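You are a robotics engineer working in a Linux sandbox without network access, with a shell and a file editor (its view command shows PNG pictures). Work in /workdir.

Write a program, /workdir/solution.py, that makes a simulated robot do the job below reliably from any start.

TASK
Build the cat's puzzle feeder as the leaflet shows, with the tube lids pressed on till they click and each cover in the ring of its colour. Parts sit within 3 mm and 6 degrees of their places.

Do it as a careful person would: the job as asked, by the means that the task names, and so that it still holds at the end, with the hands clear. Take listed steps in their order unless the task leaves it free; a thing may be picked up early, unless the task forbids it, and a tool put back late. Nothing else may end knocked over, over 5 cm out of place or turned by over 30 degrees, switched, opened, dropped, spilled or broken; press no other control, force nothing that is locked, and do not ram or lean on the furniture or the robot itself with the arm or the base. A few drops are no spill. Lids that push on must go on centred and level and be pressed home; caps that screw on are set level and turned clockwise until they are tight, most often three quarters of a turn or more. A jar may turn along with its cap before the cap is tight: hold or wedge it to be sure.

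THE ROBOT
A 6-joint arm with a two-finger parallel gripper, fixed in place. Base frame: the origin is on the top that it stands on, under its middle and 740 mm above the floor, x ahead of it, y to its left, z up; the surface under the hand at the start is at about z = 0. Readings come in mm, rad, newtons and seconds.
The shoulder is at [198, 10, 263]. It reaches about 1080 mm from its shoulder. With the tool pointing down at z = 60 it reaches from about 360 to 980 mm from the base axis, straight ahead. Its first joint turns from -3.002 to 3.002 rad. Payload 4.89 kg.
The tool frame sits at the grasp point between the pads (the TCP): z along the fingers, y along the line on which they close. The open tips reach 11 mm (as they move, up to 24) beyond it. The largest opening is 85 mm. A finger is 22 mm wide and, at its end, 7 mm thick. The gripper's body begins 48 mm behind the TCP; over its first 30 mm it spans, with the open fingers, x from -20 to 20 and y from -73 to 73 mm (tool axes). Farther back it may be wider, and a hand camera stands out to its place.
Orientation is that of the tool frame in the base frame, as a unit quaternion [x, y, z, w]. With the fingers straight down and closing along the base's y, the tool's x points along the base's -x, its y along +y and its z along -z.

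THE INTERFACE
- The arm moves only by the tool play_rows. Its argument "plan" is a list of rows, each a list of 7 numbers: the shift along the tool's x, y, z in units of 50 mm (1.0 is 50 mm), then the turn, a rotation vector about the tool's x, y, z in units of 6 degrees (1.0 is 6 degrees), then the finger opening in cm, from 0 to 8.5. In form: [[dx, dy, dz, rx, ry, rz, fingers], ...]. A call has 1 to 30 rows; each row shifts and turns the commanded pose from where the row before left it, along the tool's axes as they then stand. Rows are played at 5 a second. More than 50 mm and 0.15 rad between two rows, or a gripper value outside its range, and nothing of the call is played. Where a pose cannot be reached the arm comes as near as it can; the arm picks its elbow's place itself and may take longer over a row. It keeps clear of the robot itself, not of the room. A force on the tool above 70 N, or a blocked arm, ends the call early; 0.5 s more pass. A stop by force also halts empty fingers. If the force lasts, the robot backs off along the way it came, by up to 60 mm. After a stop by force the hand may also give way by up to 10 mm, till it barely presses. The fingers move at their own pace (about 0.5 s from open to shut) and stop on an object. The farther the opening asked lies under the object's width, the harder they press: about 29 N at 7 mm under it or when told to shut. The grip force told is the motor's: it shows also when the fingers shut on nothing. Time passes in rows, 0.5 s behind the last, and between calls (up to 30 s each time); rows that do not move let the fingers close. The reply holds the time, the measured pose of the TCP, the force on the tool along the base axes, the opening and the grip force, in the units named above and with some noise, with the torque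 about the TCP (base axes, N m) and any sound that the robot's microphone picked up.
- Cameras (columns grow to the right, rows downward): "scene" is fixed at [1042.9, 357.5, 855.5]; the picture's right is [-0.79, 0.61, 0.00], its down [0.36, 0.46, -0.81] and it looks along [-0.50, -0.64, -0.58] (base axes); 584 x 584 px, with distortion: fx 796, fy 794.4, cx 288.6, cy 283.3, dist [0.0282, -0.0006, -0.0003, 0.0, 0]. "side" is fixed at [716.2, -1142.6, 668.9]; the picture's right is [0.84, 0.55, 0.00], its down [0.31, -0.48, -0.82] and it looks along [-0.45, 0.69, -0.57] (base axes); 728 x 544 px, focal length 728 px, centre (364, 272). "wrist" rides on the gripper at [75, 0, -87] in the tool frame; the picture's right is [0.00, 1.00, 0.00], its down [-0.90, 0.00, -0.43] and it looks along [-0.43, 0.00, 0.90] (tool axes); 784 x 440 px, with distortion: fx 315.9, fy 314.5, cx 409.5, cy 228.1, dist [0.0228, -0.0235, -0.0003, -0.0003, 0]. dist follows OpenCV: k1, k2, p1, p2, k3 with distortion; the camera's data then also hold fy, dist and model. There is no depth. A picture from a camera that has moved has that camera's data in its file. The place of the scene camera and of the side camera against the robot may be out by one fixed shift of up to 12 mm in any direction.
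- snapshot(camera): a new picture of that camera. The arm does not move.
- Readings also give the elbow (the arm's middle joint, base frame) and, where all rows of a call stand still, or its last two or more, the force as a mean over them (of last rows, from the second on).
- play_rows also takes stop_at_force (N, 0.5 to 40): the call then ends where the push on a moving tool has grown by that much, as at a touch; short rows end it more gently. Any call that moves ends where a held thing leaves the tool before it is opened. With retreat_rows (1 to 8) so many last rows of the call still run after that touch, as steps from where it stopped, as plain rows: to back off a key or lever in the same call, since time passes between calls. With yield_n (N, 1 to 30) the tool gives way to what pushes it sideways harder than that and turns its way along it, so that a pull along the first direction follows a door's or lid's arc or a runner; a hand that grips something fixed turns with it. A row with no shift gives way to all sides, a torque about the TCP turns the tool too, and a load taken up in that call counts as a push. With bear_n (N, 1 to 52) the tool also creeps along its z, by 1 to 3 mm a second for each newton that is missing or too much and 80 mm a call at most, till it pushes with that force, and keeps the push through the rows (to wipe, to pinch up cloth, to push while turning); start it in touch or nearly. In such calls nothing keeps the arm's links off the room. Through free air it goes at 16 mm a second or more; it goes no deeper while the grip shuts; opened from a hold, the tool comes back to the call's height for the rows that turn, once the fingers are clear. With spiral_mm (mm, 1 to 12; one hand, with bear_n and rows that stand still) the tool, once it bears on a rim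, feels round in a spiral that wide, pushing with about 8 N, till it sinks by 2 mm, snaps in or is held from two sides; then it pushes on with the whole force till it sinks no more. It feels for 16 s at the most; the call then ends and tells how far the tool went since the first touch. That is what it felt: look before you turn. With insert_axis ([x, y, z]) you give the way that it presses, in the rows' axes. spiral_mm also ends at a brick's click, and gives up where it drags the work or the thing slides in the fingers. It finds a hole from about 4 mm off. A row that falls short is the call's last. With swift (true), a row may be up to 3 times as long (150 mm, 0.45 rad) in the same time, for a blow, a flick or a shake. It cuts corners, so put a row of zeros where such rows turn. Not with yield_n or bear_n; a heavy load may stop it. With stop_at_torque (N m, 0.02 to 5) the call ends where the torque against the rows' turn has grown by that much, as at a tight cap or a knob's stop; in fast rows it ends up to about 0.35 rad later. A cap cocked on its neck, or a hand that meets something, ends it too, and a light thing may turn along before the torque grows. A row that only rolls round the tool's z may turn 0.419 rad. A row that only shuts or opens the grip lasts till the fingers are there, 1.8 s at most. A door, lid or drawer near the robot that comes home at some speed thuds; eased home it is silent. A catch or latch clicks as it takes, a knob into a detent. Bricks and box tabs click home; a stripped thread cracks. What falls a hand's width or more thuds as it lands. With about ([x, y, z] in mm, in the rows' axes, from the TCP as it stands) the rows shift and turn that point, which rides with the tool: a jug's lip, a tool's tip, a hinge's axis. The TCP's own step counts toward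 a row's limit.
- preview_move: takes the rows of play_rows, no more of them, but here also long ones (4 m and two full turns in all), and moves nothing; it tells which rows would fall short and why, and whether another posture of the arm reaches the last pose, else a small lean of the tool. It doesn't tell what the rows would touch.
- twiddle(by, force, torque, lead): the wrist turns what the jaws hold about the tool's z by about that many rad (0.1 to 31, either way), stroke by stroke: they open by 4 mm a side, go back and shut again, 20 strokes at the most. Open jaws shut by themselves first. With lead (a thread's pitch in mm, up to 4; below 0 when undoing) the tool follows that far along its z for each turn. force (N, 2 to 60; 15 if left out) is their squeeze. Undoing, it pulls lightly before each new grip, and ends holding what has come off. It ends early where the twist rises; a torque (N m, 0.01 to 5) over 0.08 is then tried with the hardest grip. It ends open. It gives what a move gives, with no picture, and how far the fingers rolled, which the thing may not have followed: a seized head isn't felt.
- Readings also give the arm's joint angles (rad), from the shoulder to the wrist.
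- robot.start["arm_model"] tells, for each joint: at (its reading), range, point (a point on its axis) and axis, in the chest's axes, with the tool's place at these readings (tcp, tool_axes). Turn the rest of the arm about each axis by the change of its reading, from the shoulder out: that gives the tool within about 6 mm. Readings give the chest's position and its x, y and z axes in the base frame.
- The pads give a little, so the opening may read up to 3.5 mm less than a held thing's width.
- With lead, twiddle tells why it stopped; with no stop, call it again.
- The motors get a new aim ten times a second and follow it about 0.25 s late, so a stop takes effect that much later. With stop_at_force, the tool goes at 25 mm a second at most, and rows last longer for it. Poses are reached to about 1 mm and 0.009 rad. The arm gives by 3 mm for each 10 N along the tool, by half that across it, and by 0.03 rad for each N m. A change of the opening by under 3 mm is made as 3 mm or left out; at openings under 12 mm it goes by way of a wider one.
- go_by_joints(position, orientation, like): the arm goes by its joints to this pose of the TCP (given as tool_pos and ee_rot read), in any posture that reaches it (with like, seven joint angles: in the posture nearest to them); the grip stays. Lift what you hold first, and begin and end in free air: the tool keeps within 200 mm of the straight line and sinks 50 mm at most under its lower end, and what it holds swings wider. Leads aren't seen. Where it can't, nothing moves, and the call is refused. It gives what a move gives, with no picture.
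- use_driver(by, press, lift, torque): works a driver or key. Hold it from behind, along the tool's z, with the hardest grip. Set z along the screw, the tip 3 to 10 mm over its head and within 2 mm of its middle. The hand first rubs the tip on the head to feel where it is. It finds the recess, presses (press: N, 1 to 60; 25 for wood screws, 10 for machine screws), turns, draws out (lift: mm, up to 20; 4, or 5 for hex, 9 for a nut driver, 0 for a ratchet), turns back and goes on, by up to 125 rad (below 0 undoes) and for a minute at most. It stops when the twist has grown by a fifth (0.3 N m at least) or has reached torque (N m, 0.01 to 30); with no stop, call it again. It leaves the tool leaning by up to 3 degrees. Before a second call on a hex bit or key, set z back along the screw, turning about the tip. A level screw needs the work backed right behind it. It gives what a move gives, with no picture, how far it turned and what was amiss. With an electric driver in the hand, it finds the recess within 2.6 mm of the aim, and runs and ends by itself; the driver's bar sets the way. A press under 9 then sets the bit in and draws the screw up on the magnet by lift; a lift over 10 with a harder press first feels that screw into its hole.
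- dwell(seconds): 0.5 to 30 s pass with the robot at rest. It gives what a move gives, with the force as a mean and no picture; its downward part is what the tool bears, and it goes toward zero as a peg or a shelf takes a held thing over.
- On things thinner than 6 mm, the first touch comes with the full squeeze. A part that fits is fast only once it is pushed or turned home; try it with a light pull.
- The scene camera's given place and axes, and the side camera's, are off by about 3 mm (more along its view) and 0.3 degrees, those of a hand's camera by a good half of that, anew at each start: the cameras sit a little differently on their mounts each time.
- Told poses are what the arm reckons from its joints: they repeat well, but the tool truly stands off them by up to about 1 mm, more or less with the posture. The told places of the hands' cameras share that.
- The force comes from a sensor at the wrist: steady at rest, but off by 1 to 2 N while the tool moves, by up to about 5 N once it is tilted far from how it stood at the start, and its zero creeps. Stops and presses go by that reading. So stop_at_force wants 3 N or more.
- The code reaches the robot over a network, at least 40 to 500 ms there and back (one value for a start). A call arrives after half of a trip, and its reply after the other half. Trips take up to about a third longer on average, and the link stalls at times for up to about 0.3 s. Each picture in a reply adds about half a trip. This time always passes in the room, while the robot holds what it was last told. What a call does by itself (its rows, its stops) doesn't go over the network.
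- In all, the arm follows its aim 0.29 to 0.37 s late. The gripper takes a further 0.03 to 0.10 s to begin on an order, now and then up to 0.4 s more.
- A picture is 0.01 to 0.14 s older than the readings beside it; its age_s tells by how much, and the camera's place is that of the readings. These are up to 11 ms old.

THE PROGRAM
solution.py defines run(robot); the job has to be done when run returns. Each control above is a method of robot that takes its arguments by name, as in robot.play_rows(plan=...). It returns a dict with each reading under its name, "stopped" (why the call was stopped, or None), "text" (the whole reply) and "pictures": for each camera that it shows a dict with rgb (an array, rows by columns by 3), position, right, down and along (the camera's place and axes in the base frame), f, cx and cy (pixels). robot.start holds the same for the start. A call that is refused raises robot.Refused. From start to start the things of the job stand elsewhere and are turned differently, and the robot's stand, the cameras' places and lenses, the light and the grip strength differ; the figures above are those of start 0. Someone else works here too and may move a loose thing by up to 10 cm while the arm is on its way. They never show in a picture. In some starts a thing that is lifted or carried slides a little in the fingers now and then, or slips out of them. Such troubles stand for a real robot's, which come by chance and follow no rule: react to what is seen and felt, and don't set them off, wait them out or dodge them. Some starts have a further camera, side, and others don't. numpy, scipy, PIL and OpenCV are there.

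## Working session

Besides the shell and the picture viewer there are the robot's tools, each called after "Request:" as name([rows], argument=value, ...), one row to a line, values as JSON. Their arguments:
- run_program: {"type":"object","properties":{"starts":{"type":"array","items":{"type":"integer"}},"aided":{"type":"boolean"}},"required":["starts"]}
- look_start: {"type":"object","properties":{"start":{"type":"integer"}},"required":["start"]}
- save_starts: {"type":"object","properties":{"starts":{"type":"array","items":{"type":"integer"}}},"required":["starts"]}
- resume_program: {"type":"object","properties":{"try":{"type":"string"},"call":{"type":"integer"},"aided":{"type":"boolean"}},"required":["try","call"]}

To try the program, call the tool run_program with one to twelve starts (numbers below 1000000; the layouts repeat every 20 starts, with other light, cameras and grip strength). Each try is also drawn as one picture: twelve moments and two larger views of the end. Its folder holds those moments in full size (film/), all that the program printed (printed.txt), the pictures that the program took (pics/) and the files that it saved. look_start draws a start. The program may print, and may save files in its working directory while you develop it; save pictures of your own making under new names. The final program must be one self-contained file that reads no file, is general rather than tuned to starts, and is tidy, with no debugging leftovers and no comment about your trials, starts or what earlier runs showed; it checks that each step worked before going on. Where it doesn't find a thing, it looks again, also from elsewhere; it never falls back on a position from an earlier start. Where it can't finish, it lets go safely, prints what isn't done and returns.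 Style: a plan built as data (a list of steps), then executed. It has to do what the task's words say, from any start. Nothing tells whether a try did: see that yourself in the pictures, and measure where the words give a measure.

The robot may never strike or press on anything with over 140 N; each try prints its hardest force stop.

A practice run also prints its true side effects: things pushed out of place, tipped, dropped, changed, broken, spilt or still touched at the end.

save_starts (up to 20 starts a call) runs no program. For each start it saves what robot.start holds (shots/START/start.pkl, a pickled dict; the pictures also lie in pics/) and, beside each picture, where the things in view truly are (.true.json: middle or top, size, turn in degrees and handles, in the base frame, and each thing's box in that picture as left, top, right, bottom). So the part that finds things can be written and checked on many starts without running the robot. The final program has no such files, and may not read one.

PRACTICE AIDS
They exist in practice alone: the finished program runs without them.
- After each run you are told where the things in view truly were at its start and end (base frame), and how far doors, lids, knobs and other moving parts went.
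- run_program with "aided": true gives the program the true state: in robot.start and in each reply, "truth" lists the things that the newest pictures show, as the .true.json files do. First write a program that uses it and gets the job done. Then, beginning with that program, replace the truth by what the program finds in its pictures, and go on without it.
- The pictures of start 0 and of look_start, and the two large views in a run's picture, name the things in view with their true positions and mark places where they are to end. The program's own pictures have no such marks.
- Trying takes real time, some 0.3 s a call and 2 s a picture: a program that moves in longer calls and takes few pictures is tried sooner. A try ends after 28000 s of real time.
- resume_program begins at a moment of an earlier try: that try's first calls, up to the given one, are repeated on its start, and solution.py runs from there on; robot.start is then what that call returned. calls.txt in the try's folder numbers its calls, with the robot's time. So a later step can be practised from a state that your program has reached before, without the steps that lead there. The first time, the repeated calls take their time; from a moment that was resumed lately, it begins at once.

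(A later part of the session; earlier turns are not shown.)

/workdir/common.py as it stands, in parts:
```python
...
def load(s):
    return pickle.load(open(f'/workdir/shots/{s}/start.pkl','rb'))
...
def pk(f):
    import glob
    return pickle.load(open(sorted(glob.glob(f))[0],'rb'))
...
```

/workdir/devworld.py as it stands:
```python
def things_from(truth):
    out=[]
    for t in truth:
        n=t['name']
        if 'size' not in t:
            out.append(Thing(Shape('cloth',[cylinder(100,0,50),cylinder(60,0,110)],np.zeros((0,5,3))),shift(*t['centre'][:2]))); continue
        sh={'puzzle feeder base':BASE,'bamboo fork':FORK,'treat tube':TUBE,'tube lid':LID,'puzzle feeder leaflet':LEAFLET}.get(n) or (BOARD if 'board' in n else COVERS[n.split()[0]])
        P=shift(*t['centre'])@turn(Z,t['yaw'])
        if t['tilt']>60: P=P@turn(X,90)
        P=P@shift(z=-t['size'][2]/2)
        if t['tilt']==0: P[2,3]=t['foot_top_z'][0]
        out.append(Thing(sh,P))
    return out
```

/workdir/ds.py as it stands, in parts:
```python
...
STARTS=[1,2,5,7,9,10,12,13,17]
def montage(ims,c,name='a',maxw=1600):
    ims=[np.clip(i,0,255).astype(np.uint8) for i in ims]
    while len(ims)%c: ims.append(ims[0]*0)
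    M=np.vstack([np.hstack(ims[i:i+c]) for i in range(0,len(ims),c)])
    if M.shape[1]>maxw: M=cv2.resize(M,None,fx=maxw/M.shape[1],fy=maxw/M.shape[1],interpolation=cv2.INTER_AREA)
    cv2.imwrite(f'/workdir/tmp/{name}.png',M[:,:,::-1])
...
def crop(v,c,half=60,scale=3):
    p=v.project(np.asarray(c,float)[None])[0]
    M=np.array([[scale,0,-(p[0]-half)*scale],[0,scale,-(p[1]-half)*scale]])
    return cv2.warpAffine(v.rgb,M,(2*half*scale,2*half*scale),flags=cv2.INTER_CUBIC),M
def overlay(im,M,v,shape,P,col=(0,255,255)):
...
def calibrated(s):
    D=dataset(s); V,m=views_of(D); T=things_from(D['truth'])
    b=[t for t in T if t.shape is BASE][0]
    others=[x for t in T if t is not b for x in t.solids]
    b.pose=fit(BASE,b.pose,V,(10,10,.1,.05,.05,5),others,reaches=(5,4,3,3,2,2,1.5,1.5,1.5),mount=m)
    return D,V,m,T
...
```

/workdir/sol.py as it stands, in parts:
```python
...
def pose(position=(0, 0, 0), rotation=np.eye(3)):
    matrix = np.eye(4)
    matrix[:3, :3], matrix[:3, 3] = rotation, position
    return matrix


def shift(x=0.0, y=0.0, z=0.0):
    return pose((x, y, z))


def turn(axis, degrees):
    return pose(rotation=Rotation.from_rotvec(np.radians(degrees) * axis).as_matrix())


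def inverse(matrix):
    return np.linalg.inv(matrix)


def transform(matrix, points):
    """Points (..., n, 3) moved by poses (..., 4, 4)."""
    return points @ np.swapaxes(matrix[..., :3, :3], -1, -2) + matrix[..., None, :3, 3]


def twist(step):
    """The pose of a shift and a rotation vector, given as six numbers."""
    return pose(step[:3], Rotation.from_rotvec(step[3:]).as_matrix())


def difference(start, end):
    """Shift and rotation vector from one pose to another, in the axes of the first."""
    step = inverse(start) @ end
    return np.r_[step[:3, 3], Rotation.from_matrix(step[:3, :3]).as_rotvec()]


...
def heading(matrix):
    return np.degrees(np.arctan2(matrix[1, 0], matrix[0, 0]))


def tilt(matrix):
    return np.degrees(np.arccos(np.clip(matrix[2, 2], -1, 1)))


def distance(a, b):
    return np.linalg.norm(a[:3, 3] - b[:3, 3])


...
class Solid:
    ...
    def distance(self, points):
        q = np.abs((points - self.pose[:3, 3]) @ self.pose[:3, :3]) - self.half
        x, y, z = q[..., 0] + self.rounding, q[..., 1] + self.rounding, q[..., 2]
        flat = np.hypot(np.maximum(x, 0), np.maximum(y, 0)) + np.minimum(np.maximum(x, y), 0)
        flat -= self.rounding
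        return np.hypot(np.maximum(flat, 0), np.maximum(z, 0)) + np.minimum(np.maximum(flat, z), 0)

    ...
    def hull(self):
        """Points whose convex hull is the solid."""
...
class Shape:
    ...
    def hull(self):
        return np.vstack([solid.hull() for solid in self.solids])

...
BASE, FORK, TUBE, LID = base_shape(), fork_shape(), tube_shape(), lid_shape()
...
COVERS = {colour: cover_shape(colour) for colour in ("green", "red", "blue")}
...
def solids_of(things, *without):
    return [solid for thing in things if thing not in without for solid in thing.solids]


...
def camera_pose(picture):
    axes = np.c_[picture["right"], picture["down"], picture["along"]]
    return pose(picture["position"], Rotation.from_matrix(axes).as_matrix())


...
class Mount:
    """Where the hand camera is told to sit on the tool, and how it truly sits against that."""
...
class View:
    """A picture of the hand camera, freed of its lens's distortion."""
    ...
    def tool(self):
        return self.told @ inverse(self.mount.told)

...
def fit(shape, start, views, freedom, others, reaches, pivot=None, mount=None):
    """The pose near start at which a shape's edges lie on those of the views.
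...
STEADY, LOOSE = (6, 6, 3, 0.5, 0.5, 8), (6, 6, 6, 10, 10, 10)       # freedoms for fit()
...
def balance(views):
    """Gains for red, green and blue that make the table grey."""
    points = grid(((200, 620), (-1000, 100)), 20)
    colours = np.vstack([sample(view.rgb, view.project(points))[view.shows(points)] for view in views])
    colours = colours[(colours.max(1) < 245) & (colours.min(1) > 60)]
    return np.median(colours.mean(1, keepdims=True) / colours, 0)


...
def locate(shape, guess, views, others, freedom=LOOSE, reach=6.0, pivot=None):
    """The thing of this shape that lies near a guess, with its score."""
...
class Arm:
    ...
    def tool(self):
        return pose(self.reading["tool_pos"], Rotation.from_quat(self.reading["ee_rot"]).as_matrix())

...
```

```bash
cd /workdir && cat > t9.py <<'EOF'
from ds import *
import time
R={}
rng=np.random.default_rng(1)
for s in STARTS:
    D,V,m,T=calibrated(s); m.balance=balance([v for v in V if v.tag=='survey'])
    for i,t in enumerate(T):
        key=t.shape.name.split()[-1]
        vs=[v for v in V if v.tag==i]
        if not vs or t.shape is BASE or D['truth'][i]['tilt']>0: continue
        others=solids_of(T,t)
        P0=fit(t.shape,t.pose,vs,(5,5,.1,.05,.05,5),others,(4,3,2,2,1.5,1.5))
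        for n,use in (('two',vs),('one',vs[:1])):
            st=P0@twist(np.r_[rng.normal(size=2)*2,rng.normal(),0,0,rng.normal()*(1 if key=='tube' else .03)])
            t0=time.time(); f=locate(t.shape,st,use,others,LOOSE,8); dt=time.time()-t0
            top=t.shape.hull[:,2].max()*.8
            d=difference(P0@shift(z=top),f.pose@shift(z=top)); d[3:]=np.degrees(d[3:])
            d[3:5]=tilt(f.pose),0
            d[5]=(heading(f.pose)-heading(P0)+90)%180-90 if t.shape.period else 0
            a=rng.random()*7; g=locate(t.shape,shift(*(rng.uniform(15,60)*np.array([np.cos(a),np.sin(a)])))@P0,use,others,LOOSE,8)
            R.setdefault((key,n),[]).append(np.r_[d,f.score,g.score if distance(g.pose,P0)>5 else 0,dt])
            if abs(d[5])>3 or np.abs(d[:3]).max()>1.5: print(s,i,key,n,d,'%.2f'%f.score)
for k,v in sorted(R.items()):
    v=np.array(v); print(k,'med',np.median(np.abs(v),0)[:6],'max',np.abs(v).max(0)[:6],'score',np.percentile(v[:,6],[0,10,50]),'false',np.percentile(v[:,7],[50,90,100]),'%.2fs'%v[:,8].mean())
EOF
python3 t9.py
```

```text
1 2 fork one [ 0.04  1.42  2.98  0.24  0.   -0.03] 0.75
1 3 fork two [-3.8  -2.53 -3.33  3.98  0.   -0.99] 0.23
1 5 tube one [-1.57  2.69 -3.44  3.95  0.    4.91] 0.44
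1 7 tube one [-1.88 -1.55 -3.37  2.6   0.   -3.63] 0.48
1 10 cover one [0.87 2.45 4.   0.79 0.   0.  ] 0.66
1 13 lid one [-0.41  0.01 -2.26  3.37  0.    0.  ] 0.81
2 1 fork one [ 1.75  0.91  1.28  0.34  0.   -0.46] 0.64
2 2 fork one [-0.23  0.01  2.09  0.17  0.    0.18] 0.73
2 3 fork one [0.44 1.1  1.72 0.11 0.   0.13] 0.70
2 5 tube one [-2.78 -0.33 -5.66  0.98  0.   -0.62] 0.54
5 2 fork one [-0.15  0.97  1.54  0.22  0.   -0.6 ] 0.78
5 7 tube one [ 0.09  0.59 -0.45  0.54  0.    9.05] 0.55
5 12 lid one [-1.3   0.13 -2.77  1.9   0.    0.  ] 0.80
7 1 fork one [ 0.35  1.16  2.34  0.49  0.   -0.48] 0.70
7 2 fork one [-0.06  1.1   1.96  0.16  0.    0.45] 0.73
7 4 fork one [1.65 0.54 3.46 0.48 0.   0.21] 0.74
7 5 tube one [ 2.01 -0.9  -2.4   2.82  0.   89.91] 0.53
7 7 tube one [ 0.91 -0.41 -1.97  0.38  0.   76.89] 0.46
7 13 lid two [-0.29  0.58 -2.94  1.56  0.    0.  ] 0.78
7 13 lid one [-0.28  0.55 -2.83  1.85  0.    0.  ] 0.79
9 2 fork one [-1.43 -8.16 -0.74  2.81  0.   -0.28] 0.10
9 6 tube one [-0.74  1.23  1.48  0.95  0.   30.83] 0.53
10 5 tube one [-1.62 -0.51 -2.27  1.86  0.   -0.26] 0.57
10 6 tube one [ 0.11 -0.96 -0.93  3.36  0.    7.13] 0.51
10 7 tube one [-1.08  0.44 -2.21  0.31  0.   76.74] 0.35
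12 5 tube one [  0.56   0.2   -0.34   0.82   0.   -57.79] 0.53
12 7 tube one [ 0.5  -0.    0.09  1.18  0.   79.89] 0.51
12 11 lid one [-6.41 -0.25  3.82  7.06  0.    0.  ] 0.30
13 7 tube one [ -0.69  -0.5   -0.91   1.49   0.   -23.76] 0.54
17 2 fork one [ 1.48 -0.66  2.85  0.86  0.    0.13] 0.69
17 3 fork two [ 7.23 -3.18 -2.17  0.45  0.   -0.99] 0.08
17 5 tube one [-1.33 -0.64 -2.25  0.73  0.    0.05] 0.54
('cover', 'one') med [0.15 0.12 0.43 0.26 0.   0.  ] max [0.87 2.45 4.   0.79 0.   0.  ] score [0.61 0.64 0.75] false [0.02 0.06 0.14] 0.01s
('cover', 'two') med [0.05 0.04 0.18 0.16 0.   0.  ] max [0.38 0.2  0.52 0.38 0.   0.  ] score [0.68 0.71 0.78] false [0.   0.02 0.06] 0.07s
('fork', 'one') med [0.23 0.25 0.82 0.24 0.   0.16] max [1.75 8.16 3.46 2.81 0.   0.72] score [0.1  0.63 0.72] false [0.04 0.11 0.26] 0.01s
('fork', 'two') med [0.04 0.03 0.25 0.14 0.   0.05] max [7.23 3.18 3.33 3.98 0.   0.99] score [0.08 0.68 0.75] false [0.02 0.11 0.21] 0.07s
('lid', 'one') med [0.29 0.23 0.78 3.48 0.   0.  ] max [6.41 0.63 3.82 7.06 0.   0.  ] score [0.3  0.71 0.8 ] false [0.   0.05 0.05] 0.01s
('lid', 'two') med [0.06 0.09 0.23 1.08 0.   0.  ] max [0.29 0.58 2.94 4.75 0.   0.  ] score [0.67 0.73 0.82] false [-0.    0.07  0.11] 0.07s
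('tube', 'one') med [0.46 0.27 0.48 0.59 0.   0.45] max [ 2.78  2.69  5.66  3.95  0.   89.91] score [0.35 0.45 0.54] false [0.04 0.11 0.22] 0.08s
('tube', 'two') med [0.05 0.04 0.16 0.18 0.   0.05] max [0.19 0.18 0.43 1.13 0.   0.96] score [0.33 0.47 0.63] false [0.03 0.08 0.14] 0.25s
```

```bash
cd /workdir && cat > t10.py <<'EOF'
from ds import *
from common import load,pk
st=load(0); tool=pose(st['tool_pos'],Rotation.from_quat(st['ee_rot']).as_matrix()); m=Mount(inverse(tool)@camera_pose(st['pictures']['wrist']))
def V(n):
    d=pk(f'runs/007_start0/{n}_*.pkl'); v=View(d['pic'],m,d['last']['grip_width']); v.truth=d['truth']; return v
vs=[V(n) for n in ('04','08','12','16','21','29','33','34')]
b=[t for t in things_from(vs[0].truth) if t.shape is BASE][0]
b.pose=fit(BASE,b.pose,vs,(10,10,.1,.05,.05,5),[],(8,5,4,3,3,2,2,1.5,1.5,1.5),mount=m); print(difference(pose(),m.error))
ims=[]
for n,sh,h in (('01',FORK,112),('06',TUBE,78),('18',LID,24),('23',LID,24),('28',COVERS['green'],46),('31',COVERS['red'],46)):
    v=V(n); P=v.tool@shift(z=h)@turn(Y,180)@(turn(Z,90) if sh is FORK else pose())
    piv=v.tool@shift(z=14)
    f=locate(sh,P,[v],[],(3,1,3,1,8,1),10,piv); H=inverse(v.tool)@f.pose
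    print(n,sh.name,'%.2f'%f.score,H[:3,3],np.degrees(np.arcsin(H[:2,2])))
    im,M=crop(v,transform(v.tool,np.array([[0,0,25.]]))[0],half=110,scale=3); ims.append(overlay(im,M,v,sh,f.pose))
montage(ims,3,maxw=2000)
EOF
python3 t10.py
```

```text
[-0.59  1.25 -2.95 -0.   -0.    0.  ]
01 fork 0.68 [ -1.7   -0.16 111.48] [ 0.08 -0.17]
06 tube 0.21 [-2.37 -1.11 79.28] [1.02 0.3 ]
18 lid 0.59 [-0.57 -0.44 23.95] [-1.66  0.05]
23 lid 0.61 [ 0.34 -0.45 23.44] [-1.34  0.05]
28 green cover 0.18 [-0.83 -0.36 45.64] [ 1.4  -0.05]
31 red cover 0.21 [-0.81 -0.17 45.24] [-0.29 -0.18]
```

View /workdir/tmp/a.png

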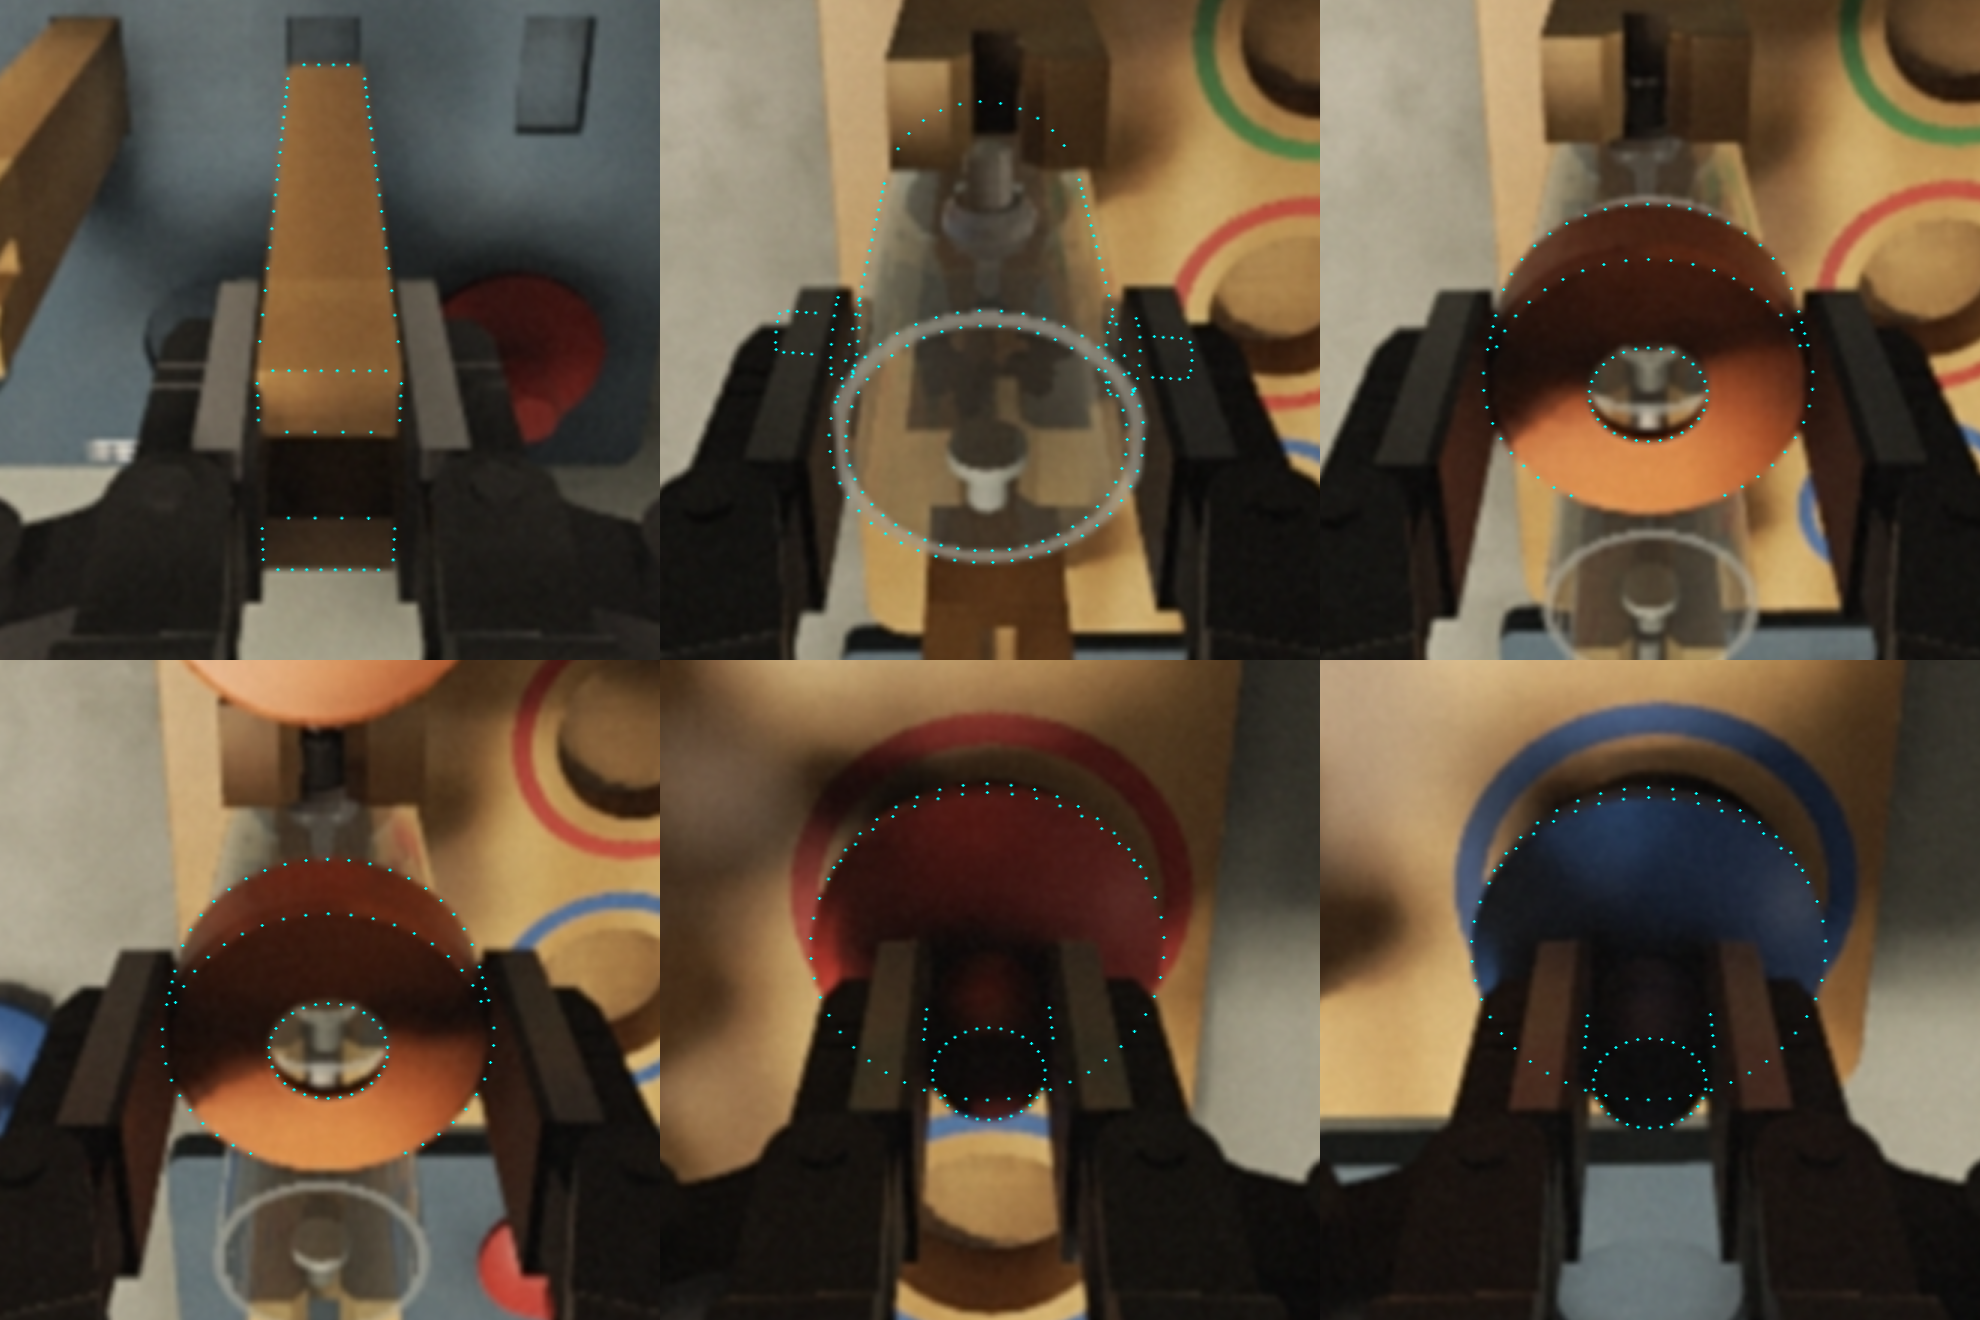

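```bash
cd /workdir && grep -h -o "stopped[^|]*" runs/00[4-7]_start0/printed.txt | sed 's/row [0-9]*/row N/' | cut -c1-330 | sort | uniq -c | sort -rn | head -8; python3 - <<'EOF'
from common import *
for n in ('07','19','20'):
    d=pk(f'runs/007_start0/{n}_*.pkl'); print(d['last'].get('text')[:900]); print()
EOF
```

```text
     14 stopped: stopped in row N: the force on the tool changed by as much as was asked; the commanded pose now lies on the row's line, as far along as the tool got
     14 stopped in row N': "the force on the tool changed by as much as was asked; the commanded pose now lies on the row's line, as far along as the tool got"}
      1 stopped: stopped in row N: the held thing left the tool; the commanded pose is now the measured one
      1 stopped': None, 'text': 'would fall short: row N (row 1: joint 3 at its end (1 is at the shoulder); short by 89.0 mm and 0.0 rad; no clear posture reaches the last pose from here)', 'would fall short': 'row 1 (row 1: joint 3 at its end (1 is at the shoulder); short by 89.0 mm and 0.0 rad; no clear posture reaches the last pose f
      1 stopped': None, 'text': 'would fall short: row N (row 1: joint 3 at its end (1 is at the shoulder); short by 130.0 mm and 0.0 rad; no clear posture reaches the last pose from here)', 'would fall short': 'row 1 (row 1: joint 3 at its end (1 is at the shoulder); short by 130.0 mm and 0.0 rad; no clear posture reaches the last pose
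      1 stopped': None, 'text': "would fall short: row N (row 1: the arm would meet the robot's body; short by 7.0 mm and 0.0 rad; no clear posture reaches the last pose from here; it does with the tool turned by [0.367, 0.367, 0.0] rad about the base axes)", 'would fall short': "row 1 (row 1: the arm would meet the robot's body; short 
      1 stopped': None, 'text': "would fall short: row N (row 1: the arm would meet the robot's body; short by 192.0 mm and 0.0 rad; no clear posture reaches the last pose from here)", 'would fall short': "row 1 (row 1: the arm would meet the robot's body; short by 192.0 mm and 0.0 rad; no clear posture reaches the last pose from here)"
      1 stopped': None, 'text': "would fall short: row N (row 1: the arm would meet the robot's body; short by 183.0 mm and 0.0 rad; no clear posture reaches the last pose from here; it does with the tool turned by [0.0, 0.524, 0.0] rad about the base axes)", 'would fall short': "row 1 (row 1: the arm would meet the robot's body; short 
time_s: 98.1
tool_pos: [306.2, -444.0, 131.9]
ee_rot: [0.706, 0.708, -0.001, 0.001]
ft_force: [-0.1, -0.1, 1.0]
ft_torque: [0.01, -0.08, 0.0]
grip_width: 38.1
finger_force: 29.0
joint angles: [-1.332, 0.311, 0.0, 2.108, 2.423, 1.571, 0.237]
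elbow: [97.0, -123.9, 668.1]
joints allow a turn about the tool's z of: [2.793, -3.142]
chest position: [0.2, 0.0, 262.9]
chest axes: [[1.0, 0.0, 0.0], [0.0, 1.0, 0.0], [0.0, 0.0, 1.0]]
stopped in row 1: the force on the tool changed by as much as was asked; the commanded pose now lies on the row's line, as far along as the tool got

time_s: 162.2
tool_pos: [306.8, -444.2, 146.6]
ee_rot: [0.707, 0.707, 0.002, 0.002]
ft_force: [-0.3, 0.6, -0.7]
ft_torque: [-0.1, -0.02, 0.0]
grip_width: 43.2
finger_force: 28.1
joint angles: [-1.333, 0.281, 0.0, 2.096, 2.379, 1.566, 0.237]
elbow: [95.1, -113.1, 670.8]
joints allow a turn about the tool's z of: [2.793, -3.142]
chest position: [0.2, 0.0, 262.9]
chest axes: [[1.0, 0.0, 0.0], [0.0, 1.0, 0.0], [0.0, 0.0, 1.0]]
heard: snap
stopped in row 1: the force on the tool changed by as much as was asked; the commanded pose now lies on the row's line, as far along as the tool got

time_s: 172.1
tool_pos: [306.9, -446.5, 142.1]
ee_rot: [0.707, 0.707, -0.001, 0.006]
ft_force: [-0.7, 1.9, 24.9]
ft_torque: [0.02, -0.06, -0.04]
grip_width: 42.3
finger_force: 26.6
joint angles: [-1.333, 0.293, 0.0, 2.101, 2.405, 1.566, 0.237]
elbow: [95.9, -118.0, 670.0]
joints allow a turn about the tool's z of: [2.793, -3.142]
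chest position: [0.1, 0.1, 262.9]
chest axes: [[1.0, 0.0, 0.0003], [0.0, 1.0, -0.0004], [-0.0003, 0.0004, 1.0]]
```

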